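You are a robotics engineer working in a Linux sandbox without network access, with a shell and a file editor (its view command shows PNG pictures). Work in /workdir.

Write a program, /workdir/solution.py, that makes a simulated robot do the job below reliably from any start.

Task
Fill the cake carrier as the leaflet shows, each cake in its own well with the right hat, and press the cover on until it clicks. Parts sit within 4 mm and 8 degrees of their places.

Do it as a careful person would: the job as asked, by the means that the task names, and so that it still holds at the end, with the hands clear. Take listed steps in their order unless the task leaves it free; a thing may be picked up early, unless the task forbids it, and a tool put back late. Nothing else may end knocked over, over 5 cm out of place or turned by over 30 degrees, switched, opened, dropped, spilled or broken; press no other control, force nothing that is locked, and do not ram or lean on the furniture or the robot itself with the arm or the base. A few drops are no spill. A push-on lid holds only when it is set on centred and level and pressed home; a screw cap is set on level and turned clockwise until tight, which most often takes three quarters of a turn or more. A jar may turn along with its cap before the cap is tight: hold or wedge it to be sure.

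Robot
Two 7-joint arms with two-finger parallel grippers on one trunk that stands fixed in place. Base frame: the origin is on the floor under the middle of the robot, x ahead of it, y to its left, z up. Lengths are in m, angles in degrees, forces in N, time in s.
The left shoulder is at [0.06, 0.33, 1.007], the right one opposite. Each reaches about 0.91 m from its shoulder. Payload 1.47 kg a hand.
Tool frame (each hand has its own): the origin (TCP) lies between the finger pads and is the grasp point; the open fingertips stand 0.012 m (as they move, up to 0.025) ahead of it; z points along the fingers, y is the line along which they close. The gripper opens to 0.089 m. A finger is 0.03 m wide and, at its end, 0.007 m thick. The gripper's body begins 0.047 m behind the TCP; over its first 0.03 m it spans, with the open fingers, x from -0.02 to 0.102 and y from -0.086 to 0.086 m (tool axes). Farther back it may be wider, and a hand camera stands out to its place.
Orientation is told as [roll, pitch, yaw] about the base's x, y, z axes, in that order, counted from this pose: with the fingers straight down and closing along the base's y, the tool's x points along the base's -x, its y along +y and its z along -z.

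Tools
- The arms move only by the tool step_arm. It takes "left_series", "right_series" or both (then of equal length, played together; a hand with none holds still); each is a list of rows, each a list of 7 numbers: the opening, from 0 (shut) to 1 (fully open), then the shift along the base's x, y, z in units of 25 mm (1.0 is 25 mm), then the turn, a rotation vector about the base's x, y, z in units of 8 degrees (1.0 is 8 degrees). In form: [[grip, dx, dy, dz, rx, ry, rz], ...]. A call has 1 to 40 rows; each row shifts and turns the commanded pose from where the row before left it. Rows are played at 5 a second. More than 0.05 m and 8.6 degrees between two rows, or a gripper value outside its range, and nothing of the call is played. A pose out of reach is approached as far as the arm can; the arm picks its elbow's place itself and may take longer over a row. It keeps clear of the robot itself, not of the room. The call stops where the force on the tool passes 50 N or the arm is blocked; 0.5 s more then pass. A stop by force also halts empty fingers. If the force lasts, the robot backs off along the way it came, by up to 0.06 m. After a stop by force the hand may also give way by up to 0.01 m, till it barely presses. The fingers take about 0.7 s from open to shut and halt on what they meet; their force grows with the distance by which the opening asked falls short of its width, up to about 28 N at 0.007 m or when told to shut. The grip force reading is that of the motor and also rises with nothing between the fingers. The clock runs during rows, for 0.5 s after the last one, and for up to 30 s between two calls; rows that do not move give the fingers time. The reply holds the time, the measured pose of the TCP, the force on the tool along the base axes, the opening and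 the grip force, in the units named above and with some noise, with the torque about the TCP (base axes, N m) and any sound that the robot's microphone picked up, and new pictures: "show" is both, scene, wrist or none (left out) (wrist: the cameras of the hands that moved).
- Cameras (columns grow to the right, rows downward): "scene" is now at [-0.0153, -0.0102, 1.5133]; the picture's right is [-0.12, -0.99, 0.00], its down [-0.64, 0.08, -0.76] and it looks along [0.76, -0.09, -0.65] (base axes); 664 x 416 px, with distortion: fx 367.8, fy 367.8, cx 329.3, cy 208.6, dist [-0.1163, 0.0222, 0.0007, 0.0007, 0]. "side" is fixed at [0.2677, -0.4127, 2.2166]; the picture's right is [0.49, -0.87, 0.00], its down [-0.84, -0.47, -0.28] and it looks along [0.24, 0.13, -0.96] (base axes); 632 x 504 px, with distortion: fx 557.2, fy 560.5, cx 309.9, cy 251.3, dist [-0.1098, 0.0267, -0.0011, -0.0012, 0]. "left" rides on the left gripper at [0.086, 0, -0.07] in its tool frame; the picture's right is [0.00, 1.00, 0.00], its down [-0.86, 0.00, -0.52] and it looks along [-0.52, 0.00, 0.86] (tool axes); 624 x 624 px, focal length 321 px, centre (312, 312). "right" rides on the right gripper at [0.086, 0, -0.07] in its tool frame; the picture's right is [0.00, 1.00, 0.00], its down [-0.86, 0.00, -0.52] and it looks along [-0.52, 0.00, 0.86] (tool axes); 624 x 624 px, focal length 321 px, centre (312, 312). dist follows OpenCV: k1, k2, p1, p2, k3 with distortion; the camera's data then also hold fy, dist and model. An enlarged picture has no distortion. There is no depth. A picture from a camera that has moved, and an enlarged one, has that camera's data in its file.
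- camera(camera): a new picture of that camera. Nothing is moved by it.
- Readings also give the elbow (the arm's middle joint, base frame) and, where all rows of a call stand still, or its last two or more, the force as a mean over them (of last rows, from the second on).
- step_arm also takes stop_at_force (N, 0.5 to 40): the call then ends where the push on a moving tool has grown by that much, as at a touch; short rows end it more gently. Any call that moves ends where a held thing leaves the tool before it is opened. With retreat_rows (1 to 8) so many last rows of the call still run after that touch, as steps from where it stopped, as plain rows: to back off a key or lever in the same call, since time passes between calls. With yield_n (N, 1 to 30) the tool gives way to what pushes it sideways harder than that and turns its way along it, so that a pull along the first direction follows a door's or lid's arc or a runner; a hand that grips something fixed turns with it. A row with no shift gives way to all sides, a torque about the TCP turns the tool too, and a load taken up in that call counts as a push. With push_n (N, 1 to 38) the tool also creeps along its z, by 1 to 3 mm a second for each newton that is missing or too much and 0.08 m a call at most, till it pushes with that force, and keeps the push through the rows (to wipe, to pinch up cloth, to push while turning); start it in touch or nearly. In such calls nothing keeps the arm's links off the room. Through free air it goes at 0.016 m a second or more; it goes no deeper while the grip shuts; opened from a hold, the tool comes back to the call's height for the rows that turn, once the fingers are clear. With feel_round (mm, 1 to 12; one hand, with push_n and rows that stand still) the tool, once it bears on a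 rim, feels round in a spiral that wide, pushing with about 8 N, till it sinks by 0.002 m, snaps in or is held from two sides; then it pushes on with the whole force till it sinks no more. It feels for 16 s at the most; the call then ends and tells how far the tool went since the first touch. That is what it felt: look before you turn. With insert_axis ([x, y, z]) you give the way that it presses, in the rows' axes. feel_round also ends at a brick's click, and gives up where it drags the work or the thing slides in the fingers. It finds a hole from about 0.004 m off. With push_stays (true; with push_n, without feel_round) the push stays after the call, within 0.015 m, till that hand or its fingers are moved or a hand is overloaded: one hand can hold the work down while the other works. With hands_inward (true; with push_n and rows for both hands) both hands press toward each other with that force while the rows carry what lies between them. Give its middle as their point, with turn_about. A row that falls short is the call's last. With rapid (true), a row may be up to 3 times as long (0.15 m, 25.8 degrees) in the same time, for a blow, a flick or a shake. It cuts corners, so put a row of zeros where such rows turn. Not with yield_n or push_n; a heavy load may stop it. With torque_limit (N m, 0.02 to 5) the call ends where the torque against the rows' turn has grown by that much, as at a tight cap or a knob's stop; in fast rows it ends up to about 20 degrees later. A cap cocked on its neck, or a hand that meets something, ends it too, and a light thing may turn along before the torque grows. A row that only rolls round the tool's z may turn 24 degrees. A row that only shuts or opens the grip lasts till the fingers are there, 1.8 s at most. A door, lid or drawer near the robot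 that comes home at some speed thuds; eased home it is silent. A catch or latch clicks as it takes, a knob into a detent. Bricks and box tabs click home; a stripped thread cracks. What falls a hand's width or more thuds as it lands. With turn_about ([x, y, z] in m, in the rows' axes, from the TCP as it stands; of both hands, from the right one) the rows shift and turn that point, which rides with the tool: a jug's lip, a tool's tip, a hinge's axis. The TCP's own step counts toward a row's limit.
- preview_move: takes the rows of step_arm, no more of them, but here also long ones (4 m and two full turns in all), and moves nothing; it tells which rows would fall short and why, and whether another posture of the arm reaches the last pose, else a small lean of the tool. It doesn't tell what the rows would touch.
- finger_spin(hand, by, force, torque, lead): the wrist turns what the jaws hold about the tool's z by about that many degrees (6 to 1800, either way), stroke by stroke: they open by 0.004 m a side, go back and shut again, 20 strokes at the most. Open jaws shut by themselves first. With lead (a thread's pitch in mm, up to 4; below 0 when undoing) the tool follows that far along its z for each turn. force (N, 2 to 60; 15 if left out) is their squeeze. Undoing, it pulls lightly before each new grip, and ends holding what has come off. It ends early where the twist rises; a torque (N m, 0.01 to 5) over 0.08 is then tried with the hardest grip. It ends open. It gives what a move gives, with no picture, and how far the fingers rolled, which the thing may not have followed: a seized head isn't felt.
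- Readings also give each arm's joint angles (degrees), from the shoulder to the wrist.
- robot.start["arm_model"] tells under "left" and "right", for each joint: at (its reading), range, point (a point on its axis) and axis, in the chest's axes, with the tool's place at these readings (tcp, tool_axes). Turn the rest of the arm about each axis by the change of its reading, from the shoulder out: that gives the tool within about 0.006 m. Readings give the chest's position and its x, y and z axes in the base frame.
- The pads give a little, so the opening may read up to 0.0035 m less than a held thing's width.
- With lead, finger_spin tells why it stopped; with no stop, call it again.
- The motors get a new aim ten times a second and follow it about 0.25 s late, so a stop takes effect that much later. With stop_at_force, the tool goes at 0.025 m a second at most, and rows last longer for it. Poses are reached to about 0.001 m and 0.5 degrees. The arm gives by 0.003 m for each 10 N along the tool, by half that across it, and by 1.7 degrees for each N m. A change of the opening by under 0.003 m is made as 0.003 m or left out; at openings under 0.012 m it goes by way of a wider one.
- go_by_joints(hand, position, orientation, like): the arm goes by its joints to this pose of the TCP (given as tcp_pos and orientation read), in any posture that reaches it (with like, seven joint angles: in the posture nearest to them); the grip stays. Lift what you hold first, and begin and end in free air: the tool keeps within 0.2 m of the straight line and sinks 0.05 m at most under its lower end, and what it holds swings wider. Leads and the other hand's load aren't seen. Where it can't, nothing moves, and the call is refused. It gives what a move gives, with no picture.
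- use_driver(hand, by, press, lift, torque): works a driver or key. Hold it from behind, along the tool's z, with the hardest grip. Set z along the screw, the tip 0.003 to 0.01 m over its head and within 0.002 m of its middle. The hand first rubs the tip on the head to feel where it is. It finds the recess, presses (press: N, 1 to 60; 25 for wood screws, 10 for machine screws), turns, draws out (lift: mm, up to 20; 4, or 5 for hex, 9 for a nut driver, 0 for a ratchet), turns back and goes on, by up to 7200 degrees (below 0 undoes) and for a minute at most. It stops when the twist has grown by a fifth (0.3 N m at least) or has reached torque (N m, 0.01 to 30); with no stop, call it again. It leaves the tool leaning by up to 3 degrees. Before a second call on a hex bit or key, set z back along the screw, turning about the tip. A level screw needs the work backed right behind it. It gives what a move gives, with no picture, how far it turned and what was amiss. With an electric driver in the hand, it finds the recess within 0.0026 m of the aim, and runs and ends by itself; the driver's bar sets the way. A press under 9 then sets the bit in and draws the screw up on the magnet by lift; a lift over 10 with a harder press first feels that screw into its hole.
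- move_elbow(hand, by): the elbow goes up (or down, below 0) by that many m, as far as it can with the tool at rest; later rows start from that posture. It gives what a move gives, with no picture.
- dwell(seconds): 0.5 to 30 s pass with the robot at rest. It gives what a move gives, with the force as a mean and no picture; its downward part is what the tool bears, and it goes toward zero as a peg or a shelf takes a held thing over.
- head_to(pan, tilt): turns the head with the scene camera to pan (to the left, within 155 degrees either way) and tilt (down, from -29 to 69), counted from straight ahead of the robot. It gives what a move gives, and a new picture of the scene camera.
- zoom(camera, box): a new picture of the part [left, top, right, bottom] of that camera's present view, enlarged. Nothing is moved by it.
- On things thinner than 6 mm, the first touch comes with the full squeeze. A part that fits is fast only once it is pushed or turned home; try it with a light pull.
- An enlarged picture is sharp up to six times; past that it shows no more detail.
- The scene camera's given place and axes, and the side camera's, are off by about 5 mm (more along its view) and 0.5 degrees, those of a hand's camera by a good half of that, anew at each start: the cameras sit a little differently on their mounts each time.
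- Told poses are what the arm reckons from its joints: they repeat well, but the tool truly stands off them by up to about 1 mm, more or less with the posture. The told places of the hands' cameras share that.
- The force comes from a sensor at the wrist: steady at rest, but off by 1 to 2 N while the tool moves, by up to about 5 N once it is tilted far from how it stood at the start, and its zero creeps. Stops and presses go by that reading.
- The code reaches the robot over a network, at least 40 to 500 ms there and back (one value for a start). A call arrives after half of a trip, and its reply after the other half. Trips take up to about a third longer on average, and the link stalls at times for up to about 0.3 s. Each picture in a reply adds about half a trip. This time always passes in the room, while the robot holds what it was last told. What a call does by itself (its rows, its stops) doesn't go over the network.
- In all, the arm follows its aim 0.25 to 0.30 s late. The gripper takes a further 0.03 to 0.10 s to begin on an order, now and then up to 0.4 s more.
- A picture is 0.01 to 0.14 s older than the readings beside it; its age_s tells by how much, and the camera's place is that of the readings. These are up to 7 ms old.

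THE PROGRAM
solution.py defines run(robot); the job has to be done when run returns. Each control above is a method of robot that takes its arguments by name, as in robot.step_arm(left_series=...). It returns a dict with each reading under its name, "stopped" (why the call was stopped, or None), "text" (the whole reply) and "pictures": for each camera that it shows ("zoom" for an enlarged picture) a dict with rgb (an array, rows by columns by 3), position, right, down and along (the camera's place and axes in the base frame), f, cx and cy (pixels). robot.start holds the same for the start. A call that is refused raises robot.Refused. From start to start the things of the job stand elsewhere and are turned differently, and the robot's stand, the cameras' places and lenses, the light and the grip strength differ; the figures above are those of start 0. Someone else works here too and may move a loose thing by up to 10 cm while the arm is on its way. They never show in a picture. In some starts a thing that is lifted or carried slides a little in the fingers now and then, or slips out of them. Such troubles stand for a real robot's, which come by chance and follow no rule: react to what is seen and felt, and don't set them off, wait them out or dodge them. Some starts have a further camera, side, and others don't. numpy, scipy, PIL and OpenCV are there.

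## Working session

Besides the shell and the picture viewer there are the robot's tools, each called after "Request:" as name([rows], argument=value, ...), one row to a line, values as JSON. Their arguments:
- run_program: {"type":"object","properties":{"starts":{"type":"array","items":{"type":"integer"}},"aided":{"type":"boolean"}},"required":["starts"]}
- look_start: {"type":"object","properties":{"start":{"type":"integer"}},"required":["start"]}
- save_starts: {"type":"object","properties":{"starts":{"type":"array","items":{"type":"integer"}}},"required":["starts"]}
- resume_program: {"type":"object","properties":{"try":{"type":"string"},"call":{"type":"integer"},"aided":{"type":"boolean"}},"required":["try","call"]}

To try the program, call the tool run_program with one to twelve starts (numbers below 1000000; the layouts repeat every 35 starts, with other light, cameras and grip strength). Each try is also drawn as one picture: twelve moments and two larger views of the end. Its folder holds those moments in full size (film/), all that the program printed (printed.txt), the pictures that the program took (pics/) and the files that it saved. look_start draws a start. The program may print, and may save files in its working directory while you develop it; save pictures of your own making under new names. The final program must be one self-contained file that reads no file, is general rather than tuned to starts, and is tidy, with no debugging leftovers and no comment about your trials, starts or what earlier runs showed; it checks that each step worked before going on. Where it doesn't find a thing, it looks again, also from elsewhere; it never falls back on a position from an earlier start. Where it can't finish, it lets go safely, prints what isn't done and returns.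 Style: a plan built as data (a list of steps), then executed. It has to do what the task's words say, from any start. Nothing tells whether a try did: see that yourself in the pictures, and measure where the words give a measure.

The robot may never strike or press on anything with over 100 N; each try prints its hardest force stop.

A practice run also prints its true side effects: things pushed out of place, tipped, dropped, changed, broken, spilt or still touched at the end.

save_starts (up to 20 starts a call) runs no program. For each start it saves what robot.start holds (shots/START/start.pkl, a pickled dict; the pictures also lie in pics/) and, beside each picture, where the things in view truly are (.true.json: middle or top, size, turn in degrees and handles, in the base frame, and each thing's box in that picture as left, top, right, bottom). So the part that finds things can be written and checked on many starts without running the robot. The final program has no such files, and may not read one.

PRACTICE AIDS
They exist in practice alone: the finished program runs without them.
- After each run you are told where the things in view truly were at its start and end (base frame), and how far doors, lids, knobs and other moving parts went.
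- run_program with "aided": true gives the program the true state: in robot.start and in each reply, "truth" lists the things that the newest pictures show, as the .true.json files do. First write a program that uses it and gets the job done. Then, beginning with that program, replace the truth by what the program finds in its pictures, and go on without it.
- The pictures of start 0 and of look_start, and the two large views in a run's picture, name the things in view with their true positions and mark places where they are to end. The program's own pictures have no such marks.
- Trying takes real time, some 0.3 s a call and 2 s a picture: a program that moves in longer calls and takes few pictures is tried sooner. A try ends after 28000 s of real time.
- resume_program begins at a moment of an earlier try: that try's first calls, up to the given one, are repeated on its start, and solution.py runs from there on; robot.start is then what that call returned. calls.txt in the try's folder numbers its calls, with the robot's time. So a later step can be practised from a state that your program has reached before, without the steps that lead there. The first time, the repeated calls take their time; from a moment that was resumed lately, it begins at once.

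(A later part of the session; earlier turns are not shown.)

```bash
cd /workdir && cat src/e_room.py
```

```text
# ---------------------------------------------------------------- planning grips

@dataclass(eq=False)
class Grip:
    """The tool's pose in a thing's frame, the openings that go with it and how far it may be rolled."""
    pose: np.ndarray
    width: float
    squeeze: float
    approach: float
    release: float
    roll: float
    cost: float

    def balls(self, placing):
        return np.vstack([hand_balls(self.width), hand_balls(self.release if placing else self.approach)])

    def poses(self, thing, place, placing, leeway=0.0):
        """The tool poses that have this grip on the thing at a place, from above and clear of the deck."""
        poses, balls = place.pose @ symmetries(thing.shape.turns or 36) @ self.pose, self.balls(placing)
        poses = poses[(np.abs(poses[:, 2, 1]) < np.sin(np.radians(self.roll))) & (poses[:, 2, 2] < -0.08)]
        lacking = place.deck - (apply(poses, balls[:, :3])[..., 2] - balls[:, 3]).min(1)
        poses[:, 2, 3] += np.maximum(lacking, 0)
        return poses[lacking < place.sink + leeway + 0.0003]


def grips(height, jaws, leans, slides=(0.0,), depths=(0.006,), yaw=0, skew=0, cost=0.0, flip=False):
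    """Grips on a point of the thing's axis that lies slide off the pads' middle and depth behind their tips.

    leans maps each lean to its cost; later slides and depths cost more than earlier ones.
    With flip, each also comes with the camera on the other side.
    """
    return [Grip(shift(z=height) @ turn(X, skew) @ tool(yaw, lean) @ shift(-slide, 0, depth - tip_ahead(jaws[0]))
                 @ turn(Z, half_turn), *jaws, cost + extra + 0.12 * i + 0.2 * j)
            for lean, extra in leans.items() for i, slide in enumerate(slides) for j, depth in enumerate(depths)
            for half_turn in (0, 180)[:1 + flip]]


# The width held; the openings to squeeze, to approach and to let go; the greatest roll.
TAB_ENDS = (0.06, 0, 0.08, 0.075, 5)
TAB_FACES = (0.013, 0, 0.04, 0.03, 5)
HANDLE = (0.016, 0, 0.046, 0.04, 8)
HANDLE_ASKEW = (0.019, 0, 0.046, 0.04, 50)
CAKE = (0.045, 0.043, 0.066, 0.06, 13)
BAND = (0.024, 0.018, 0.038, 0.036, 25)
BAND_TIGHT = (0.024, 0.018, 0.032, 0.032, 35)
CONE = (0.015, 0.008, 0.028, 0.026, 35)
PICK = (0.003, 0, 0.012, 0.012, 45)
BLOCK = (0.05, 0, 0.075, 0.07, 5)
SHUT = (0, 0, 0, 0, 5)
# Grips that cost this much serve only to fetch a thing out of a place where no other grip gets at it.
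AWKWARD = 6
GRIPS = {
    "insert": grips(0.034, TAB_ENDS, {10: 0, 25: 0, 35: 0.05, 45: 0.2}, yaw=90)
    + grips(0.034, TAB_FACES, {0: 0, 20: 0, 35: 0.05, 45: 0.2}),
    "cover": grips(0.136, HANDLE, {0: 0, 15: 0.1, 30: 0.4, 45: 1.2})
    + [grip for skew in (-36, -25, 25, 36)
       for grip in grips(0.136, HANDLE_ASKEW, {0: 0, 25: 0.2}, depths=(0.008,), skew=skew, cost=AWKWARD)],
    "cake": grips(0.029, CAKE, {10: 0, 25: 0, 35: 0.1, 45: 0.3, 70: 1}, (-0.002, -0.007), (0.006, 0.004)),
    "hat": grips(0.0045, BAND, {66: 0, 72: 0, 78: 0.05}, (-0.004, -0.007, -0.01), (0.004, 0.002))
    + grips(0.0065, BAND, {60: 0.2, 72: 0}, (-0.012,), (0.004,), cost=0.3)
    + grips(0.0045, BAND, {92: 0, 105: 0, 120: 0.1, 135: 0.3}, (0.0, 0.008), (0.005, 0.0025), flip=True)
    + grips(0.0045, BAND, {92: 0, 105: 0}, (-0.01,), (0.003,), cost=0.3, flip=True)
    + grips(0.023, CONE, {60: 0, 90: 0, 110: 0}, (-0.013,), (0.004,), cost=2, flip=True)
    + grips(-0.009, PICK, {92: 0, 105: 0, 120: 0.1, 135: 0.2}, (0.009,), (0.003,), cost=2, flip=True)
    + grips(0.0045, BAND_TIGHT, dict.fromkeys(range(45, 140, 15), 0), (0, 0.008, -0.008, 0.013, -0.013), (0.002,),
            cost=AWKWARD, flip=True),
    "block": [replace(grip, pose=shift(x) @ grip.pose) for x in (0, -0.04, 0.04, -0.07, 0.07) for yaw in (0, 180)
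              for grip in grips(0.014, BLOCK, {0: 0, 30: 0.1, 50: 0.3}, yaw=yaw, cost=15 * abs(x))],
}
PRESSES = grips(0, SHUT, {15: 0, 35: 0, 55: 0.2}, (-0.015,), (0,))
# What a hand keeps clear of the other one when both are at work.
BERTH = 0.022


@dataclass
class Reach:
    """A hand at a thing: the tool's pose, and the arm's posture when it hovers above that."""
    hand: Hand
    grip: Grip
    pose: np.ndarray
    posture: np.ndarray
    cost: float
    helper: "Reach" = None


@dataclass
class Place:
    """Where a thing is or is to go: the fingers stay above the deck and may let it sink the last bit."""
    pose: np.ndarray
    deck: float = TABLE_Z
    sink: float = 0.0
    host: Thing = None
    rise: float = 0.08


@dataclass
class Room:
    """The table with the things on it, and the ways to take hold of them."""
    hands: list
    table: np.ndarray = None
    things: list = field(default_factory=list)
    tried: list = field(default_factory=list)
    kept_free: list = field(default_factory=list)

    def partner(self, hand):
        return next(one for one in self.hands if one is not hand)

    def boxes(self, hand, height=0.0, partner=None):
        """The table, barred up to a height above it, then the wall, the trunk and the other arm (at home or as given)."""
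        other = self.partner(hand)
        boxes = [(self.table @ shift(0.375, 0, -0.1), (0.375, 0.6, 0.1 + height), 0),
                 (self.table @ shift(0, 1.114, 0), (2, 0.5, 2), 0),
                 (shift(-0.3, 0, 0.6), (0.46, 0.5, 0.16), 0), (shift(-0.15, 0, 1), (0, 0, 0.6), 0.05)]
        boxes += partner or other.boxes(other.home, FULL_WIDTH, 0.045)
        if not self.things:
            boxes += [(self.table @ shift(0.375, 0, 0), (0.375, 0.6, 0.15), 0),
                      (self.table @ shift(0.62, 0.15, 0), (0.22, 0.4, 0.35), 0)]
        return boxes

    def others(self, *skip):
        return [part for thing in self.things if thing not in skip for part in thing.boxes()]

    def reach(self, hand, thing, grip, place, placing, like=None, partner=None):
        """The best way for a hand to have this grip on the thing at a place.

        With like, an earlier choice is brought up to date: the tool keeps about that turn and the margins are eased.
        """
        leeway = 0.0 if like is None else 0.0015
        poses, balls = grip.poses(thing, place, placing, 2 * leeway), grip.balls(placing)
        poses = poses[norm(apply(poses, [-Arm.HAND * Z])[:, 0] - hand.shoulder) < 0.72]
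        turned = np.zeros(len(poses)) if like is None else angle(poses, like)
        poses, turned = poses[turned < 16], turned[turned < 16]
        best = Reach(hand, grip, None, None, np.inf)
        if not len(poses):
            return best
        boxes = self.boxes(hand, partner=partner) + self.others(thing, place.host)
        boxes += place.host.boxes()[1:] if place.host else []
        near, points = Solids(boxes[1:]), apply(poses, balls[:, :3])
        gaps = np.min([near.gap(points + Z * lift, balls[:, 3]) for lift in (0, 0.012, 0.03, 0.055)], 0)
        outward = unit((poses[:, :3, 3] - hand.shoulder) * (1, 1, 0))
        costs = 2 * np.exp(-np.abs(gaps) / 0.003) + 3 * poses[:, 2, 1] ** 2 + grip.cost + turned / 30
        costs += 4 * max(-hand.side * place.pose[1, 3] - 0.12, 0)
        order = np.argsort(costs - (poses[:, :3, 2] * outward).sum(1) - 0.2 * (poses[:, :3, 0] * outward).sum(1))
        solids, tried = Solids(boxes), 0
        for k in order[gaps[order] > 0.0012 - leeway][:8]:
            low, strain = hand.posture(poses[k], balls, solids, bare=True)
            if low is not None:
                high, more = hand.posture(shift(z=place.rise) @ poses[k], balls, solids, low, 1.0, bare=True)
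                cost = costs[k] + (strain + more) / 2
                if cost < best.cost:
                    best = Reach(hand, grip, poses[k], high, cost)
                tried += high is not None
            if tried == 2:
                break
        return best

    def reaches(self, thing, place, placing, dearest=AWKWARD):
        """All that is feasible of the hands and grips, cheapest first; what was tried before costs more."""
        found = [self.reach(hand, thing, grip, place, placing)
                 for hand in self.hands for grip in GRIPS[thing.kind] if grip.cost < dearest]
        for one, old in itertools.product(found, self.tried):
            one.cost += (one.hand is old.hand) * (0.1 + 0.2 * (angle(one.grip.pose, old.grip.pose) < 3))
        return sorted((one for one in found if one.cost < np.inf), key=lambda one: one.cost)

    def holder(self, thing):
        """The block, if the thing is a hat that sticks in it."""
        for block in self.things:
            if (thing.kind, block.kind) == ("hat", "block") and tilt(thing.pose) < 25:
                if (np.abs((inverse(block.pose) @ thing.pose)[:3, 3]) < (0.14, 0.025, 0.045)).all():
                    return block
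        return None

    def helper(self, thing, pull):
        """The best way for the other hand to hold the block down while a hat is pulled out of it."""
        block, hand = self.holder(thing), self.partner(pull.hand)
        puller = pull.hand.boxes(pull.posture, pull.grip.approach, BERTH, Place.rise)
        hole, options = (inverse(block.pose) @ thing.pose)[0, 3], []
        for offset, grip in itertools.product((-0.1, -0.075, -0.055, 0.055, 0.075, 0.1), PRESSES):
            beyond = 0.14 - np.sign(offset) * (hole + offset)
            if beyond > 0.8 * abs(offset):
                place = Place(block.pose @ shift(hole + offset, 0, BLOCK_TOP), TABLE_Z + BLOCK_TOP, 0.003, block)
                options.append(self.reach(hand, Thing("hat"), grip, place, False, partner=puller))
                options[-1].cost += abs(offset) / beyond
        return min(options, key=lambda one: one.cost)

    def site(self, thing):
        block = self.holder(thing)
        return Place(thing.pose, TABLE_Z + BLOCK_TOP + 0.001, 0.002, block) if block else Place(thing.pose)

    def picks(self, thing, dearest=AWKWARD):
        """The ways to pick a thing up, cheapest first; a wedged hat takes a grip on its band and a helper."""
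        picks = self.reaches(thing, self.site(thing), False, dearest)
        if not (thing.wedged and self.holder(thing)):
            return picks
        pulls = [replace(one, helper=self.helper(thing, one)) for one in varied(picks) if one.grip.width == BAND[0]]
        for one in pulls:
            one.cost += one.helper.cost / 2
        return sorted((one for one in pulls if one.cost < np.inf), key=lambda one: one.cost)

    def move(self, thing, pose):
        """Take note that a thing has come to another pose, with what sticks in it."""
        for rider in [one for one in self.things if self.holder(one) is thing]:
            rider.pose = pose @ inverse(thing.pose) @ rider.pose
        thing.pose = pose

    def without(self, absent):
        return replace(self, things=[thing for thing in self.things if thing not in absent])

    def effort(self, thing, goal, dearest):
        """The least cost of taking a thing up plus that of setting it down at the goal, whatever the grips."""
        ends = [self.picks(thing, dearest)] + ([self.reaches(thing, goal, True)] if goal else [])
        return sum(reaches[0].cost if reaches else np.inf for reaches in ends)

    def clearing(self, thing, goal, movable):
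        """One of the movable things and a spot for it that help to get a thing to its goal, or two Nones."""
        absent = sorted(movable, key=lambda one: (one.kind != "block", -norm(one.middle - thing.middle)))
        dearest = AWKWARD if self.without(absent).effort(thing, goal, AWKWARD) < np.inf else np.inf
        for other in list(absent):
            rest = [one for one in absent if one is not other]
            if self.without(rest).effort(thing, goal, dearest) < np.inf:
                absent = rest
        if self.without(absent).effort(thing, goal, dearest) == np.inf:
            return None, None
        between = np.mean([hand.shoulder for hand in self.hands], 0) + 0.42 * X
        for other in reversed(absent):
            room, home, options = self.without([one for one in absent if one is not other]), other.pose, []
            picks = varied(self.picks(other) or self.picks(other, np.inf))
            for spot in self.spots(other, between if other is self.holder(thing) else other.middle)[:1000]:
                cost = min((self.reach(one.hand, other, one.grip, spot, True).cost for one in picks), default=np.inf)
                if cost < np.inf:
                    self.move(other, spot.pose)
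                    cost += room.effort(thing, goal, dearest)
                    self.move(other, home)
                options += [(cost, spot)] * int(cost < np.inf)
                if len(options) == 8:
                    break
            if options:
                return other, min(options, key=lambda option: option[0])[1]
        return None, None

    def hampers(self, coming, thing):
        """Whether something that is yet to come would meet a thing on its way down, or leave no grip for it."""
        balls = carried(thing.pose, thing.balls())
        if Solids(coming.boxes()).gap(balls[:, :3] - np.outer((0, 0.015, 0.03), Z)[:, None], balls[:, 3]).min() < 0.001:
            return True
        if norm(coming.middle - thing.middle) > 0.16 or self.holder(thing):
            return False
        return not replace(self, things=self.things + [coming]).picks(thing) and bool(self.transfer(thing, None)[1])

    def spots(self, thing, towards):
        """Free places on the bare table, those with room round them and near a point first."""
        rest, balls = thing.shape.rests[0][0], thing.balls()
        rest = rest if thing.kind == "hat" else np.eye(4)
        centres = apply(self.table, grid(np.arange(0.07, 0.6, 0.04), np.arange(-0.52, 0.5, 0.04), 0))
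        yaws = [0] if thing.kind == "cake" else np.arange(0, 360 / max(thing.shape.turns, 1), 30)
        poses = np.array([planar(x, y, yaw) @ rest for x, y, _ in centres for yaw in yaws])
        points = apply(poses, balls[:, :3])
        gaps = Solids(self.others(thing) + self.kept_free).gap(points, balls[:, 3])
        on_table = np.abs(apply(inverse(self.table), points.reshape(-1, 3)) - (0.375, 0, 0)) < (0.355, 0.58, 1)
        fine = (gaps > 0.01) & on_table.reshape(len(poses), -1).all(1)
        order = np.argsort(norm(poses[:, :2, 3] - towards[:2]) - 6 * gaps)
        sink = 0.008 if thing.kind == "hat" else 0.002
        return [Place(poses[k], sink=sink) for k in order[fine[order]]]

    def viewpoint(self, point, distance, leans):
        """The hand and the posture that have a camera on a point most easily."""
        options = []
        for hand in self.hands:
            solids = Solids(self.boxes(hand, 0.1) + self.others())
            for (rank, lean), aside in itertools.product(enumerate(leans), (0, 25, -25)):
                yaw = heading(point - hand.shoulder) + aside
                place = point + apply(turn(Z, yaw) @ turn(Y, -lean - 8), [Z * distance])[0]
                posture, cost = hand.posture(camera_pose(place, yaw, lean), hand_balls(FULL_WIDTH), solids)
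                options.append((cost + rank + 0.3 * hand.parked, hand, posture))
        return min(options, key=lambda option: option[0])[1:]

    def transfer(self, thing, goal):
        """How to pick a thing up and where to put it: (cost, reach, place), at the goal or at a spot on the way."""
        easy = self.best_transfer(thing, goal, AWKWARD)
        return easy if easy[1] else self.best_transfer(thing, goal, np.inf)

    def best_transfer(self, thing, goal, dearest):
        picks = self.picks(thing, dearest)
        if not picks:
            return np.inf, None, None
        finals = self.reaches(thing, goal, True) if goal else []
        options = [(pick.cost + final.cost, pick, goal) for pick in picks for final in finals
                   if (pick.hand, pick.grip) == (final.hand, final.grip)]
        direct = min(options, key=lambda option: option[0], default=(np.inf, None, None))
        if direct[0] < 5 or (goal and not finals):
            return direct
        options, spots = [direct], self.spots(thing, (goal.pose if goal else thing.pose)[:3, 3])
        for k, spot in enumerate(spots[:1000]):
            if not k:
                picks = varied(pick for pick in picks if len(pick.grip.poses(thing, spot, True)))
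                finals = varied(final for final in finals if len(final.grip.poses(thing, Place(spot.pose), False)))
            onward = min((final.cost + self.reach(final.hand, thing, final.grip, Place(spot.pose), False).cost
                          for final in finals), default=np.inf if goal else 0)
            if onward < 7 and picks:
                cost, pick = min(((pick.cost + self.reach(pick.hand, thing, pick.grip, spot, True).cost, pick)
                                  for pick in picks), key=lambda option: option[0])
                if cost < np.inf:
                    options.append((2 + onward + cost / 2, pick, spot))
            if len(options) > 6:
                break
        return min(options, key=lambda option: option[0])


def varied(reaches):
    """The cheapest of each hand and turn of the grip among reaches sorted by cost."""
    kinds = {}
    for one in reaches:
        kinds.setdefault((one.hand, *np.round(one.grip.pose[:3, :3], 2).ravel()), one)
    return list(kinds.values())[:8]
```

```bash
cd /workdir && sed -n 1,280p src/f_job.py
```

```text
# ---------------------------------------------------------------- the job

# Where the cameras survey the table from: the hand, the place along the table and the lean. The first two are homes.
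STATIONS = (("right", -0.42, 12), ("left", 0.38, 0), ("left", 0.1, 15), ("right", -0.17, -5))
# The least share of its edges by which a thing counts as found, and by which a known one counts as still there.
SEEN = {"base": 0.35, "insert": 0.35, "cover": 0.3, "block": 0.3, "sheet": 0.2, "leaflet": 0.3, "cake": 0.5, "hat": 0.5}
SEEN_AGAIN = 0.35
TOUCH = {"insert": 6, "cover": 6, "block": 6, "cake": 3, "hat": 2.5}
# To draw a wedged hat out: the forces on the block and on the hat, and the opening that grips it.
HOLD_DOWN, PULL, PULL_SQUEEZE = 33, 15, 0.012
# For each kind on its seat: the height that the fingers stay above, how far it may sink, and the hovering height.
SEATING = {"insert": (0.022, 0, 0.08), "cake": (0.023, 0, 0.08), "hat": (0.0505, 0.008, 0.08), "cover": (0, 0, 0.115)}
IN_HAND_SLACK = (0.004, 0.0005, 0.004, 1.5, 8, 1.5)
# Ways in which a thing may have swung or slid in the fingers.
SWAYS = [np.eye(4), shift(z=0.006), shift(x=-0.006)]
SWAYS += [turn(axis, way * degrees) for degrees in range(6, 31, 6) for axis in (X, Y) for way in (1, -1)]
SEATED_SLACK = (0.004, 0.004, 0.001, 1, 1, 1)
ELBOW_ROOM = 0.14
# So many tries in a row may bring the job no further before it is given up.
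TRIES = 6


@dataclass(eq=False)
class Step:
    """A part to be set on its seat, which is given in the frame of an earlier step's part."""
    kind: str
    colour: str = ""
    host: "Step" = None
    seat: np.ndarray = None
    thing: Thing = None

    def __str__(self):
        return f"{self.colour} {self.kind}".strip()

    @property
    def place(self):
        deck, sink, rise = SEATING[self.kind]
        return Place(self.host.thing.pose @ self.seat, TABLE_Z + deck, sink, self.host.thing, rise)


def make_plan(base, recipe, left, right):
    """The leaflet's steps; far wells come first, so that no hand reaches over what is already in place."""
    wells = apply(base.pose, WELLS)
    first = Step("base", thing=base)
    insert = Step("insert", host=first, seat=shift(z=FLOOR))
    cakes = [Step("cake", flavour, insert, shift(*well)) for well, (flavour, _) in zip(WELLS, recipe)]
    hats = [Step("hat", colour, cake, shift(z=CAKE_TOP)) for cake, (_, colour) in zip(cakes, recipe)]
    return [first, insert, *(cakes[i] for i in np.argsort(-norm(wells - left))),
            *(hats[i] for i in np.argsort(-norm(wells - right))), Step("cover", host=first, seat=shift(z=FLOOR))]


@dataclass
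class Load:
    """What a hand holds, and where it came from."""
    hand: Hand
    thing: Thing
    grip: Grip
    origin: Place


class Job:
    def __init__(self, robot):
        self.robot = robot
        self.hands = {name: Hand(robot, name) for name in ("left", "right")}
        self.room = Room(list(self.hands.values()))
        self.plan, self.views, self.earlier, self.load = [], [], [], None
        self.block_home = None
        self.chance = np.random.default_rng(0)

    # ---- moving about

    def partner_boxes(self, hand):
        other = self.room.partner(hand)
        return other.boxes(other.joints, other.opening, BERTH)

    def swing(self, hand, posture, opening):
        """Bring an arm to a posture through free air; the fingers close before it and open after it."""
        if hand.pose[2, 3] < TABLE_Z + 0.07:
            hand.lift(shift(z=Place.rise) @ hand.aim)
        hand.grip(min(hand.opening, opening))
        balls, thing = hand_balls(hand.opening), None
        if self.load and self.load.hand is hand:
            thing, grip = self.load.thing, self.load.grip
            balls = np.vstack([hand_balls(grip.width), carried(inverse(grip.pose), thing.balls())])
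        solids = Solids(self.room.boxes(hand, 0.055, self.partner_boxes(hand)) + self.room.others(thing))
        for via in hand.route(hand.joints, posture, balls, solids):
            hand.go(via)
        hand.grip(opening)

    def park(self, hand):
        if not hand.parked:
            self.swing(hand, hand.home, FULL_WIDTH)

    def travel(self, hand, posture, opening=FULL_WIDTH):
        self.park(self.room.partner(hand))
        self.swing(hand, posture, opening)

    # ---- looking

    def inspect(self, point, radius, distance=0.25, leans=(0, 15, 30)):
        hand, posture = self.room.viewpoint(point, distance, leans)
        if posture is None:
            return None
        self.travel(hand, posture)
        return hand.zoom(point, radius)

    def sees(self, view, thing, slack=None):
        """Measure a known thing anew, with what may lie before it masked out; tells whether it is there."""
        whole = view.open.copy()
        for other in self.room.things:
            opaque = not other.shape.turns or (self.load and other is self.load.thing and other.kind != "cover")
            if other is not thing and opaque and other.middle[2] > thing.middle[2] - 0.005:
                view.hide(other.hull())
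        before = thing.pose
        seen = thing.measure([view], slack) > SEEN_AGAIN
        view.open = whole
        thing.pose = thing.pose if seen else before
        return seen

    def close_up(self, hand, thing):
        return hand.zoom(thing.middle, norm(thing.hull() - thing.middle).max() + 0.015)

    def find_table(self):
        picture = self.robot.start["pictures"]["scene"]
        for pan, down in ((0, 45), (-15, 50), (15, 40), (0, 55)):
            table, score = find_table(View(picture, wood_gains(picture)))
            if score > 0.4:
                return table
            picture = self.robot.head_to(pan=pan, tilt=down)["pictures"]["scene"]
        raise Trouble("the table is not to be seen")

    def overview(self):
        """Pictures of the whole table, from a little elsewhere each time."""
        room, pictures = self.room, []
        room.table = self.find_table() if room.table is None else room.table
        self.earlier, room.things = (self.loose() + self.earlier)[:40], []
        for k, (name, y, lean) in enumerate(STATIONS):
            hand, at = self.hands[name], np.array([0.15, y, 0.47])
            if self.views and k > 1:
                at += self.chance.uniform((-0.06, -0.12, -0.03), (0.06, 0.08, 0.03))
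            at = np.maximum(apply(room.table, [at])[0], (0.42, -9, 0))
            poses = [camera_pose(at, heading(room.table[:, 0]) + aside, lean) for aside in (0, 12, -12)]
            options = [hand.posture(pose, hand_balls(FULL_WIDTH), Solids(room.boxes(hand))) for pose in poses]
            posture = min(options, key=lambda option: option[1])[0]
            if posture is not None:
                self.travel(hand, posture)
                hand.home = posture if k < 2 else hand.home
                pictures.append((hand, hand.picture()))
        if not self.views:
            for name, hand in self.hands.items():
                hand.calibrate([self.robot.start["pictures"][name]] + [one for h, one in pictures if h is hand])
        self.views = [hand.view(picture) for hand, picture in pictures]

    def guesses(self, kind, colour, count):
        """Where things of a kind may be: as all pictures show it, as it was before, and as single pictures show it."""
        area = apply(self.room.table, [[0.3, 0, 0]])[0], (0.4, 0.66)
        yield from find(self.views, kind, colour, *area, count)
        if not SHAPES[kind](colour).turns:
            yield from (Thing(kind, colour, one.pose) for one in self.earlier if (one.kind, one.colour) == (kind, colour))
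            singles = [one for view in self.views for one in find([view], kind, colour, *area, count + 2)]
            yield from sorted(singles, key=lambda one: -one.share)

    def look_closer(self, guess):
        """What a near picture shows at a guess. A hat that sticks in the block beside the holes is wedged."""
        view = self.inspect(guess.middle, 0.085)
        found = find([view], guess.kind, guess.colour, guess.middle, (0.045, 0.045), 2) if view else []
        for thing in found:
            block = self.room.holder(thing)
            if block:
                self.sees(view, block)
                thing.wedged = norm((apply(block.pose, BLOCK_HOLES) - thing.pose[:3, 3])[:, :2]).min() > 0.0016
        return found

    def search(self, kind, colour="", count=1):
        """Add so many loose things of a kind to the room; small ones that look doubtful get a closer look."""
        found, tried = [], []
        known = [thing for thing in self.room.things if (thing.kind, thing.colour) == (kind, colour)]

        def apart(thing, others, distance):
            return all(norm(thing.middle - other.middle) > distance for other in others)

        for guess in self.guesses(kind, colour, count + len(known)):
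            if not apart(guess, known + found + tried, 0.03):
                continue
            tried.append(guess)
            closer = [guess]
            if kind == "hat" or (kind == "cake" and (guess.share < 0.7 or tilt(guess.pose) > 12)):
                closer = self.look_closer(guess)
            for thing in closer:
                if len(found) < count and thing.share > SEEN[kind] and apart(thing, known + found, 0.02):
                    self.room.things.append(thing)
                    found.append(thing)
            if len(found) == count or len(tried) == count + 6:
                break
        return found

    def require(self, kind, colour="", count=1):
        found = self.search(kind, colour, count)
        if len(found) < count:
            raise Trouble(f"no {Thing(kind, colour)} is to be seen")
        return found[0]

    def read_recipe(self, leaflet):
        plan_at = (leaflet.pose @ LEAFLET_PLAN)[:3, 3]
        for distance in (0.35, 0.28, 0.42):
            view = self.inspect(plan_at, 0.1, distance, (40, 25))
            recipe = read_leaflet(view, leaflet) if view else None
            if recipe:
                return recipe
        raise Trouble("the leaflet cannot be read")

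    def survey(self):
        """Find everything, make the plan if there is none yet, and check the steps that count as done."""
        self.overview()
        base, leaflet = self.require("base"), self.require("leaflet")
        self.require("cover")
        for block in [self.require("block")] if self.block_home else self.search("block"):
            align(block, next((one for one in self.earlier if one.kind == "block"), block).pose)
        self.search("sheet")
        for view in self.views:
            view.hide(apply(leaflet.pose @ LEAFLET_SHEET, grid((-0.21, 0.21), (0.015, 0.297), 0)))
        if not self.plan:
            shoulders = (hand.shoulder for hand in self.hands.values())
            self.plan = make_plan(base, self.read_recipe(leaflet), *shoulders)
        self.plan[0].thing = align(base, self.plan[0].thing.pose)
        self.review()
        wanted = [(step.kind, step.colour) for step in self.plan[:-1] if not step.thing]
        for part in dict.fromkeys(wanted):
            self.require(*part, wanted.count(part))

    def review(self):
        """Look into the carrier from above; a step whose part isn't on its seat counts as open again."""
        base, done = self.plan[0].thing, [step for step in self.plan[1:] if step.thing]
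        for step in done:
            step.thing.pose = step.place.pose
            self.room.things += [step.thing] * (step.thing not in self.room.things)
        view = self.inspect(base.middle, 0.17, 0.28)
        if not view or not self.sees(view, base):
            raise Trouble("the base is not where it was")
        for step in done:
            if not (step.host.thing and self.seated(step, view)):
                self.room.things.remove(step.thing)
                step.thing = None

    def seated(self, step, view):
        thing, seat = step.thing, step.place.pose
        thing.pose = seat
        fine = self.sees(view, thing, SEATED_SLACK if thing.kind == "cake" else None)
        off = thing.pose[:3, 3] - seat[:3, 3]
        fine = fine and norm(off[:2]) < 0.004 and abs(off[2]) < 0.005 and tilt(thing.pose) < 8
        if fine:
            thing.pose = planar(*thing.pose[:2, 3], heading(thing.pose[:, 0]), seat[2, 3])
        return fine

    # ---- handling

    def pick(self, thing, goal):
        """Take a thing up; gives where to put it: at the goal, or at a spot from which it can be taken there."""
        for _ in range(5):
            _, rough, place = self.room.transfer(thing, goal)
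            if not rough:
                self.make_room(thing, goal)
                continue
            self.room.tried.append(rough)
            self.travel(rough.hand, rough.posture, rough.grip.approach)
            take = self.draw_out if rough.helper else self.seize
            if take(thing, rough):
                rough.hand.lift(shift(z=Place.rise) @ rough.hand.aim)
                return place
        raise Trouble(f"there is no way to take the {thing}")

    def seize(self, thing, rough):
        """From above a thing, measure it, go down and grip it; tells whether the chosen way was still free."""
        hand, grip = rough.hand, rough.grip
        if not self.sees(self.close_up(hand, thing), thing):
            raise Trouble(f"the {thing} is not where it was")
        origin = Place(thing.pose, sink=0.002)
        fine = self.room.reach(hand, thing, grip, self.room.site(thing), False, rough.pose, self.partner_boxes(hand))
        if fine.cost == np.inf or norm(fine.pose[:3, 3] - rough.pose[:3, 3]) > 0.012:
```

```bash
cd /workdir && sed -n 281,560p src/f_job.py; cat devtail.py
```

```text
            return False
        above = shift(z=origin.rise) @ fine.pose
        hand.line(above)
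        if hand.lower(fine.pose, max(TOUCH[thing.kind], 3)) > 0.003:
            hand.lift(above)
            return False
        hand.grip(grip.squeeze)
        self.load = Load(hand, thing, grip, origin)
        if thing.kind == "block":
            self.block_home = self.block_home or origin
        if not self.holding() or abs(hand.read("width") - grip.width) > 0.004:
            self.release(above)
            raise Trouble(f"the grip on the {thing} missed")
        return True

    def hold_down(self, block, press):
        """Bear on the block with shut fingers; the hand stays there until it is next moved."""
        hand = press.hand
        self.block_home = self.block_home or Place(block.pose, sink=0.002)
        self.swing(hand, press.posture, 0)
        hand.line(shift(z=Place.rise) @ press.pose, rest=2)
        idle = hand.read("contact_force")[2]
        if abs(hand.lower(shift(z=-0.01) @ press.pose, 4) - 0.01) > 0.005:
            raise Trouble(f"the {block} is not where it was")
        for _ in range(6):
            hand.bear(idle + HOLD_DOWN)

    def draw_out(self, hat, rough):
        """Ease a wedged hat out of the block with a gentle, steady pull, gripping it anew as it comes."""
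        hand = rough.hand
        self.hold_down(self.room.holder(hat), rough.helper)
        for _ in range(12):
            if not self.seize(hat, rough):
                return False
            hand.grip(PULL_SQUEEZE)
            start, idle = hand.pose, hand.read("contact_force")[2]
            for _ in range(10):
                hand.bear(idle - PULL)
                if not self.holding():
                    break
                if hand.pose[2, 3] > start[2, 3] + 0.018:
                    return True
            hand.line(hand.pose, 0.004)
            self.release(shift(z=Place.rise) @ start)
        raise Trouble(f"the {hat} does not come out of the block")

    def carry(self, thing, goal):
        """Take a thing up with a grip that can set it down at the goal, by way of other spots if need be."""
        self.clear(thing, goal)
        for _ in range(3):
            place = self.pick(thing, goal)
            if place is goal:
                return
            self.release(self.set_down(place))
        raise Trouble(f"no grip takes the {thing} to its place")

    def bring(self, thing, goal):
        self.carry(thing, goal)
        self.release(self.set_down(goal))

    def set_aside(self, thing):
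        self.release(self.set_down(self.pick(thing, None)))

    def make_room(self, thing, goal):
        """Move what keeps the hands from a thing or its goal; that may be the block in which it is wedged."""
        other, spot = self.room.clearing(thing, goal, [one for one in self.loose() if one is not thing and one.kind in GRIPS])
        if not spot:
            raise Trouble(f"there is no way to take the {thing}")
        self.bring(other, spot)

    def holding(self):
        hand, grip = self.load.hand, self.load.grip

        def felt():
            return hand.read("width") > max(grip.squeeze + 0.0004, 0.0015) and hand.read("finger_force") > 1

        for _ in range(2):
            if not felt():
                hand.line(hand.aim, rest=3)
        return felt()

    def check_hold(self):
        if not self.holding():
            raise Trouble(f"the {self.load.thing} slipped out of the fingers")

    def release(self, above):
        hand, grip = self.load.hand, self.load.grip
        self.load = None
        hand.grip(grip.release)
        hand.lift(above)

    def measure_hold(self):
        """See how the held thing really lies in the fingers."""
        load = self.load
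        thing = load.thing
        thing.pose = load.hand.pose @ inverse(load.grip.pose)
        view = self.close_up(load.hand, thing)
        self.check_hold()
        across = load.grip.pose[:3, 1]
        squashed = frame(np.eye(3) - thing.shape.squash * np.outer(across, across))
        pinch, fits = shift(z=tip_ahead(load.grip.width) - 0.005), []
        for sway in SWAYS:
            pose = view.tool @ pinch @ sway @ inverse(load.grip.pose @ pinch) @ squashed
            for reach in (0.008, 0.003):
                pose, share = fit([view], thing.shape.edges, pose, IN_HAND_SLACK, np.geomspace(reach, 0.001, 4),
                                  view.tool[:3, :3])
            fits.append((share + 0.05 * (not fits), pose))
            if share > 0.6:
                break
        share, pose = max(fits, key=lambda one: one[0])
        if share > SEEN_AGAIN:
            thing.pose, thing.share = pose @ inverse(squashed), share
            load.grip = replace(load.grip, pose=inverse(thing.pose) @ view.tool)
        return share > SEEN_AGAIN

    def set_down(self, place):
        """Lower the held thing onto a place, or onto the seat of a step; gives the pose to withdraw to."""
        load, step = self.load, place if isinstance(place, Step) else None
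        hand, thing = load.hand, load.thing
        place = step.place if step else place
        rough = None
        for _ in range(5):
            self.check_hold()
            if not rough:
                rough = self.room.reach(hand, thing, load.grip, place, True)
                if rough.cost == np.inf:
                    break
                self.travel(hand, rough.posture, hand.opening)
            if not self.measure_hold() and step:
                raise Trouble(f"the {thing} is not to be seen in the fingers")
            if step:
                self.check_host(hand, place.host)
                place = step.place
            fine = self.room.reach(hand, thing, load.grip, place, True, rough.pose)
            if fine.cost == np.inf:
                rough = None
                continue
            above = shift(z=place.rise) @ fine.pose
            hand.line(above)
            short = hand.lower(fine.pose, TOUCH[thing.kind])
            self.check_hold()
            if short < 0.004:
                thing.pose = load.origin.pose
                self.room.move(thing, place.pose)
                return above
            hand.lift(above)
        raise Trouble(f"the {thing} does not go into its place")

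    def check_host(self, hand, host):
        """Measure what the held thing is to be set on; the other hand looks where the insert hides the base."""
        if self.load.thing.kind == "insert":
            twin = Thing(host.kind, pose=host.pose)
            there = self.sees(self.close_up(self.room.partner(hand), twin), twin)
            there = there and norm(twin.middle - host.middle) < 0.008 and angle(twin.pose, host.pose) < 3
        else:
            there = self.sees(self.close_up(hand, host), host, LEVEL_SLACK)
        if not there:
            raise Trouble(f"the {host} is not where it was")

    def press(self):
        """Press the held cover down until it clicks."""
        hand = self.load.hand
        for force in (30, 36, 40):
            hand.line(shift(z=-0.045) @ hand.aim, 0.002, stop_at_force=force)
            if "snap" in hand.reply["text"]:
                return True
        return False

    def clear(self, thing, place):
        """Set aside the parts that lie where a thing is to go, or that it would shut in."""
        coming = Thing(thing.kind, thing.colour, place.pose)
        for other in self.loose():
            if other is not thing and other.kind in SEATING and self.room.hampers(coming, other):
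                self.room.kept_free = [(shift(*self.plan[0].thing.middle), (0, 0, 0), 0.18)] + coming.boxes()
                self.set_aside(other)
        self.room.kept_free = []

    def loose(self):
        placed = [step.thing for step in self.plan]
        return [thing for thing in self.room.things if thing not in placed]

    def do(self, step):
        choice = [thing for thing in self.loose() if (thing.kind, thing.colour) == (step.kind, step.colour)]
        thing = min(choice, key=lambda one: self.room.transfer(one, step.place)[0]) if choice[1:] else choice[0]
        self.carry(thing, step.place)
        hand, above = self.load.hand, self.set_down(step)
        clicked = step.kind != "cover" or self.press()
        self.release(above)
        step.thing = thing
        if not clicked or not self.seated(step, self.close_up(hand, thing)):
            step.thing = None
            raise Trouble(f"the {thing} does not sit right")
        self.room.tried, self.room.kept_free = [], []

    def put_block_back(self):
        for block in (thing for thing in self.room.things if thing.kind == "block" and self.block_home):
            off = inverse(self.block_home.pose) @ block.pose
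            if norm(off[:3, 3]) > 0.02 or angle(off, np.eye(4)) > 10:
                self.bring(block, self.block_home)

    def check_cover(self):
        """Glance at the loose cover: it is tall enough to be in the arms' way if it has been moved."""
        for cover in (thing for thing in self.loose() if thing.kind == "cover"):
            hand = min(self.hands.values(), key=lambda one: norm(one.tool_pose(one.home)[:3, 3] - cover.middle))
            self.park(hand)
            if not self.sees(self.close_up(hand, cover), cover):
                raise Trouble("the cover is not where it was")

    def undone(self):
        return [step for step in self.plan if not step.thing]

    def work(self):
        self.survey()
        for step in self.undone():
            if step.kind == "cover":
                self.put_block_back()
                self.review()
                if self.undone() != [step]:
                    raise Trouble(f"the {self.undone()[0]} has left its place")
            self.do(step)
            self.check_cover()

    def let_go(self):
        """Put down what is held, where it came from or wherever there is room, and bring both arms home."""
        if self.load and self.holding():
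            load = self.load
            places = [load.origin] + self.room.spots(load.thing, load.origin.pose[:3, 3])[:300]
            places = (place for place in places
                      if self.room.reach(load.hand, load.thing, load.grip, place, True).cost < np.inf)
            for place in itertools.islice(places, 3):
                try:
                    self.release(self.set_down(place))
                    break
                except Trouble as trouble:
                    print(trouble)
        if self.load:
            hand = self.load.hand
            above = shift(z=max(TABLE_Z + 0.12 - hand.pose[2, 3], 0)) @ hand.pose
            if self.holding():
                hand.line(shift(z=-0.25) @ hand.pose, 0.002, stop_at_force=3)
            self.release(above)
        for hand in sorted(self.hands.values(), key=lambda hand: hand.parked):
            self.park(hand)


def align(thing, like):
    """The thing, which looks the same from both ends, told by the pose that is nearer to an earlier one."""
    poses = thing.pose @ symmetries(2)
    thing.pose = poses[angle(poses, like).argmin()]
    return thing


def run(robot):
    job, fewest, tries = Job(robot), np.inf, 0
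    while fewest and tries < TRIES:
        for task in (job.work, job.let_go):
            try:
                task()
            except Trouble as trouble:
                print(trouble)
        tries += 1
        if job.plan and len(job.undone()) < fewest:
            fewest, tries = len(job.undone()), 0
    if fewest:
        print("Not in place:", ", ".join(map(str, job.undone())) or "everything")
    else:
        print("The carrier is filled and its cover has clicked home.")

# ======================= DEV instrumentation
import pickle as _pk, time as _tm, traceback as _tb, os as _os
np.set_printoptions(precision=4,suppress=True,linewidth=170)
_LOG=open('log.txt','w',buffering=1); _T={'truth':[],'t':0,'n':0,'v':0}
def log(*a): print(f"[{_T['n']} {_T['t']:.0f}s]",*a,file=_LOG)
_print=print
def print(*a,**k):
    if 'file' in k: return _print(*a,**k)
    _print(f"[{_T['n']} {_T['t']:.0f}s]",*a); log('PRINT',*a)
class _Proxy:
    def __init__(s,r): s._r=r; s.start=r.start; s.Refused=r.Refused
    def __getattr__(s,n):
        f=getattr(s._r,n)
        def g(**k):
            r=f(**k); _T['n']+=1; _T['t']=r.get('time_s',_T['t'])
            if r.get('truth'):
                _T['truth']=r['truth']; K=_T.setdefault('K',{})
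                for t in r['truth']:
                    if t['name'].split()[-1] in('cover','base','block','sheet','leaflet'):
                        if t['name'] in K and norm(np.subtract(K[t['name']],t['centre']))>.006 and not _T.get('last'): log('  MOVED',t['name'],K[t['name']],t['centre'])
                        K[t['name']]=t['centre']
            h=[l for l in r['text'].split('\n') if 'heard' in l]
            if r.get('stopped') or h: log('  !',n,str(r.get('stopped'))[:110],h,[r.get(x+'_contact_force') for x in('left','right')])
            return r
        return g
_NM={'base':'carrier base','insert':'insert','cover':'cover','block':'block','cake':'cake','hat':'hat pick','leaflet':'leaflet','sheet':'sheet'}
_U={'base':.011,'insert':.021,'cover':.071,'block':.012,'cake':.023,'hat':.016,'leaflet':0,'sheet':.002}
def _err(th):
    c=apply(th.pose,[[0,0,_U[th.kind]]])[0]; T=[t for t in _T['truth'] if _NM[th.kind] in t['name'] and th.colour in t['name']]
    s=f"{th} q{th.share:.2f} at {c.round(3)} tilt {tilt(th.pose):.0f}"
    if T:
        t=min(T,key=lambda t:norm(c-t['centre'])); s+=f" err {((c-t['centre'])*1000).round(1)} ttilt {t['tilt']}"
        if th.shape.turns==2: s+=f" dyaw {(heading(th.pose[:,0])-t['yaw']+45)%90-45:.1f}"
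    return s
def _save(view,th,tag):
    _T['v']+=1; im=np.ascontiguousarray(np.clip(view.rgb*(0.6+0.4*view.open[...,None]),0,255).astype(np.uint8))
    for e in th.shape.edges:
        p,_=e.trace(view,th.pose)
        if len(p):
            for u in view.project(apply(th.pose,p)):
                if np.abs(u).max()<2000: cv2.circle(im,(int(u[0]),int(u[1])),1,(255,0,255),-1)
    _os.makedirs('v',exist_ok=True); n=f"v/{_T['n']:04d}_{tag}_{str(th).replace(' ','_')}"
    cv2.imwrite(n+'.jpg',im[:,:,::-1])
    _pk.dump(dict(rgb=np.clip(view.rgb,0,255).astype(np.uint8),pose=view.pose,tool=view.tool,focal=view.focal,centre=view.centre,open=view.open.astype(np.uint8),thing=(th.kind,th.colour,th.pose),truth=_T['truth']),open(n+'.pkl','wb'))
def _wrap(cls,name,after=None,before=None):
    f=getattr(cls,name)
    def g(s,*a,**k):
        if before: before(s,*a,**k)
        r=f(s,*a,**k)
        if after: after(r,s,*a,**k)
        return r
    setattr(cls,name,g)
def _d(p): return f"{p.hand.name} lean {tilt(p.grip.pose@FINGERS_DOWN):.0f} w{p.grip.width} cost {p.cost:.1f} tool-tilt {tilt(p.pose@FINGERS_DOWN):.0f}" if p and p.cost<np.inf else 'NONE'
def _sees(r,s,view,th,slack=None): log('  sees',r,_err(th)); _save(view,th,'sees' if r else 'MISS')
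_wrap(Job,'sees',_sees)
_wrap(Job,'search',lambda r,s,*a,**k:[log('  found',_err(t)) for t in r])
_wrap(Job,'read_recipe',lambda r,s,*a:log('recipe',r))
_wrap(Job,'survey',None,lambda s:log('SURVEY'))
_wrap(Job,'review',None,lambda s:log('REVIEW'))
_wrap(Job,'let_go',None,lambda s:log('LET GO'))
def _dump(s,tag): _os.makedirs('st',exist_ok=True); _pk.dump(dict(table=s.room.table,things=[(t.kind,t.colour,t.pose) for t in s.room.things],homes={n:h.home for n,h in s.hands.items()},joints={n:h.joints for n,h in s.hands.items()},plan=[(x.kind,x.colour,s.plan.index(x.host) if x.host else None,x.seat,s.room.things.index(x.thing) if x.thing in s.room.things else None) for x in s.plan],start={k:v for k,v in s.robot.start.items()} if tag=='insert' else None),open(f"st/{_T['n']:04d}_{tag}.pkl",'wb'))
_wrap(Job,'do',None,lambda s,st:(log('DO',st),_dump(s,st.kind)))
_wrap(Room,'transfer',lambda r,s,th,goal:log(f'  transfer {th} {th.middle.round(3)} {r[0]:.1f}',_d(r[1]),'' if r[2] is goal or r[2] is None else f'via {r[2].pose[:3,3].round(3)}'))
_wrap(Hand,'lower',lambda r,s,pose,f:log(f"  lower short {r*1000:.1f} xy {((s.pose-pose)[:2,3]*1000).round(1)} ang {angle(s.pose,pose):.1f} F {s.read('contact_force')} w {s.read('width')}"))
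_wrap(Hand,'calibrate',lambda r,s,p:log('  calib',s.name,((s.mount-s.told_mount)[:3,3]*1000).round(1),s.gains))
_wrap(Job,'release',None,lambda s,a:s.load.thing.kind=='cover' and log('  release w',s.load.hand.read('width')))
_wrap(Job,'set_aside',None,lambda s,t:log('SET ASIDE',t))
_wrap(Job,'holding',lambda r,s:(not r) and log('  NOT HOLDING',s.load.hand.read('width'),s.load.hand.read('finger_force')))
_wrap(Job,'hold_down',lambda r,s,b,p:log('  HOLD DOWN',_d(p),p.pose[:3,3],p.hand.read('contact_force'),((p.hand.aim-p.hand.pose)[:3,3]*1000).round(1)))
_wrap(Room,'clearing',lambda r,s,*a:log('  CLEARING',r[0],r[1] and (r[1].pose[:3,3],heading(r[1].pose[:,0]))))
def _go(r,s,q,splits=4):
    if splits==4 and np.abs(s.joints-q).max()>.15: log('  POSTURE OFF',s.name,np.degrees(q).round(),np.degrees(s.joints-q).round())
_wrap(Hand,'go',_go)
_wrap(Arm,'route',lambda r,s,*a:len(a)>4 and log('  route eased',s.name,len(r),a[4]))
def _cu(r,s,hand,th): _T['view']=r
_wrap(Job,'close_up',_cu)
def _mh0(s): _T['g']=s.load.grip.pose
def _mh(r,s):
    L=s.load; d=inverse(L.grip.pose)@_T['g']; c=lambda g:apply(inverse(g),[[0,0,_U[L.thing.kind]]])[0]
    log('  hold',r,_err(L.thing),'shift',((c(L.grip.pose)-c(_T['g']))*1000).round(1),Rotation.from_matrix(d[:3,:3]).as_rotvec(degrees=True).round(1),'w',L.hand.read('width'),L.hand.read('finger_force')); _save(_T['view'],L.thing,'hold' if r else 'MISShold')
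_wrap(Job,'measure_hold',_mh,_mh0)
_find=find
def find(views,kind,colour,centre,half,count=1):
    r=_find(views,kind,colour,centre,half,count)
    if half[0]<.1:
        log('  closer',colour,kind,np.round(centre,3),[_err(t) for t in r])
        _save(views[0],r[0] if r else Thing(kind,colour,shift(*centre)),'closer')
    else: log('  guesses',colour,kind,[(t.middle.round(3).tolist(),round(float(t.share),2)) for t in r])
    return r
_ft=find_table
def find_table(v):
    r=_ft(v); log('table',r[0][:3,3],r[1]); return r
_run=run
def run(robot):
    t=_tm.time()
    try: _run(_Proxy(robot))
    except Exception: _print(_tb.format_exc()[-1500:])
    _print(f"calls {_T['n']} sim {_T['t']:.0f}s real {_tm.time()-t:.0f}s cpu {_tm.process_time():.0f}s")
TRIES=int(3)
```

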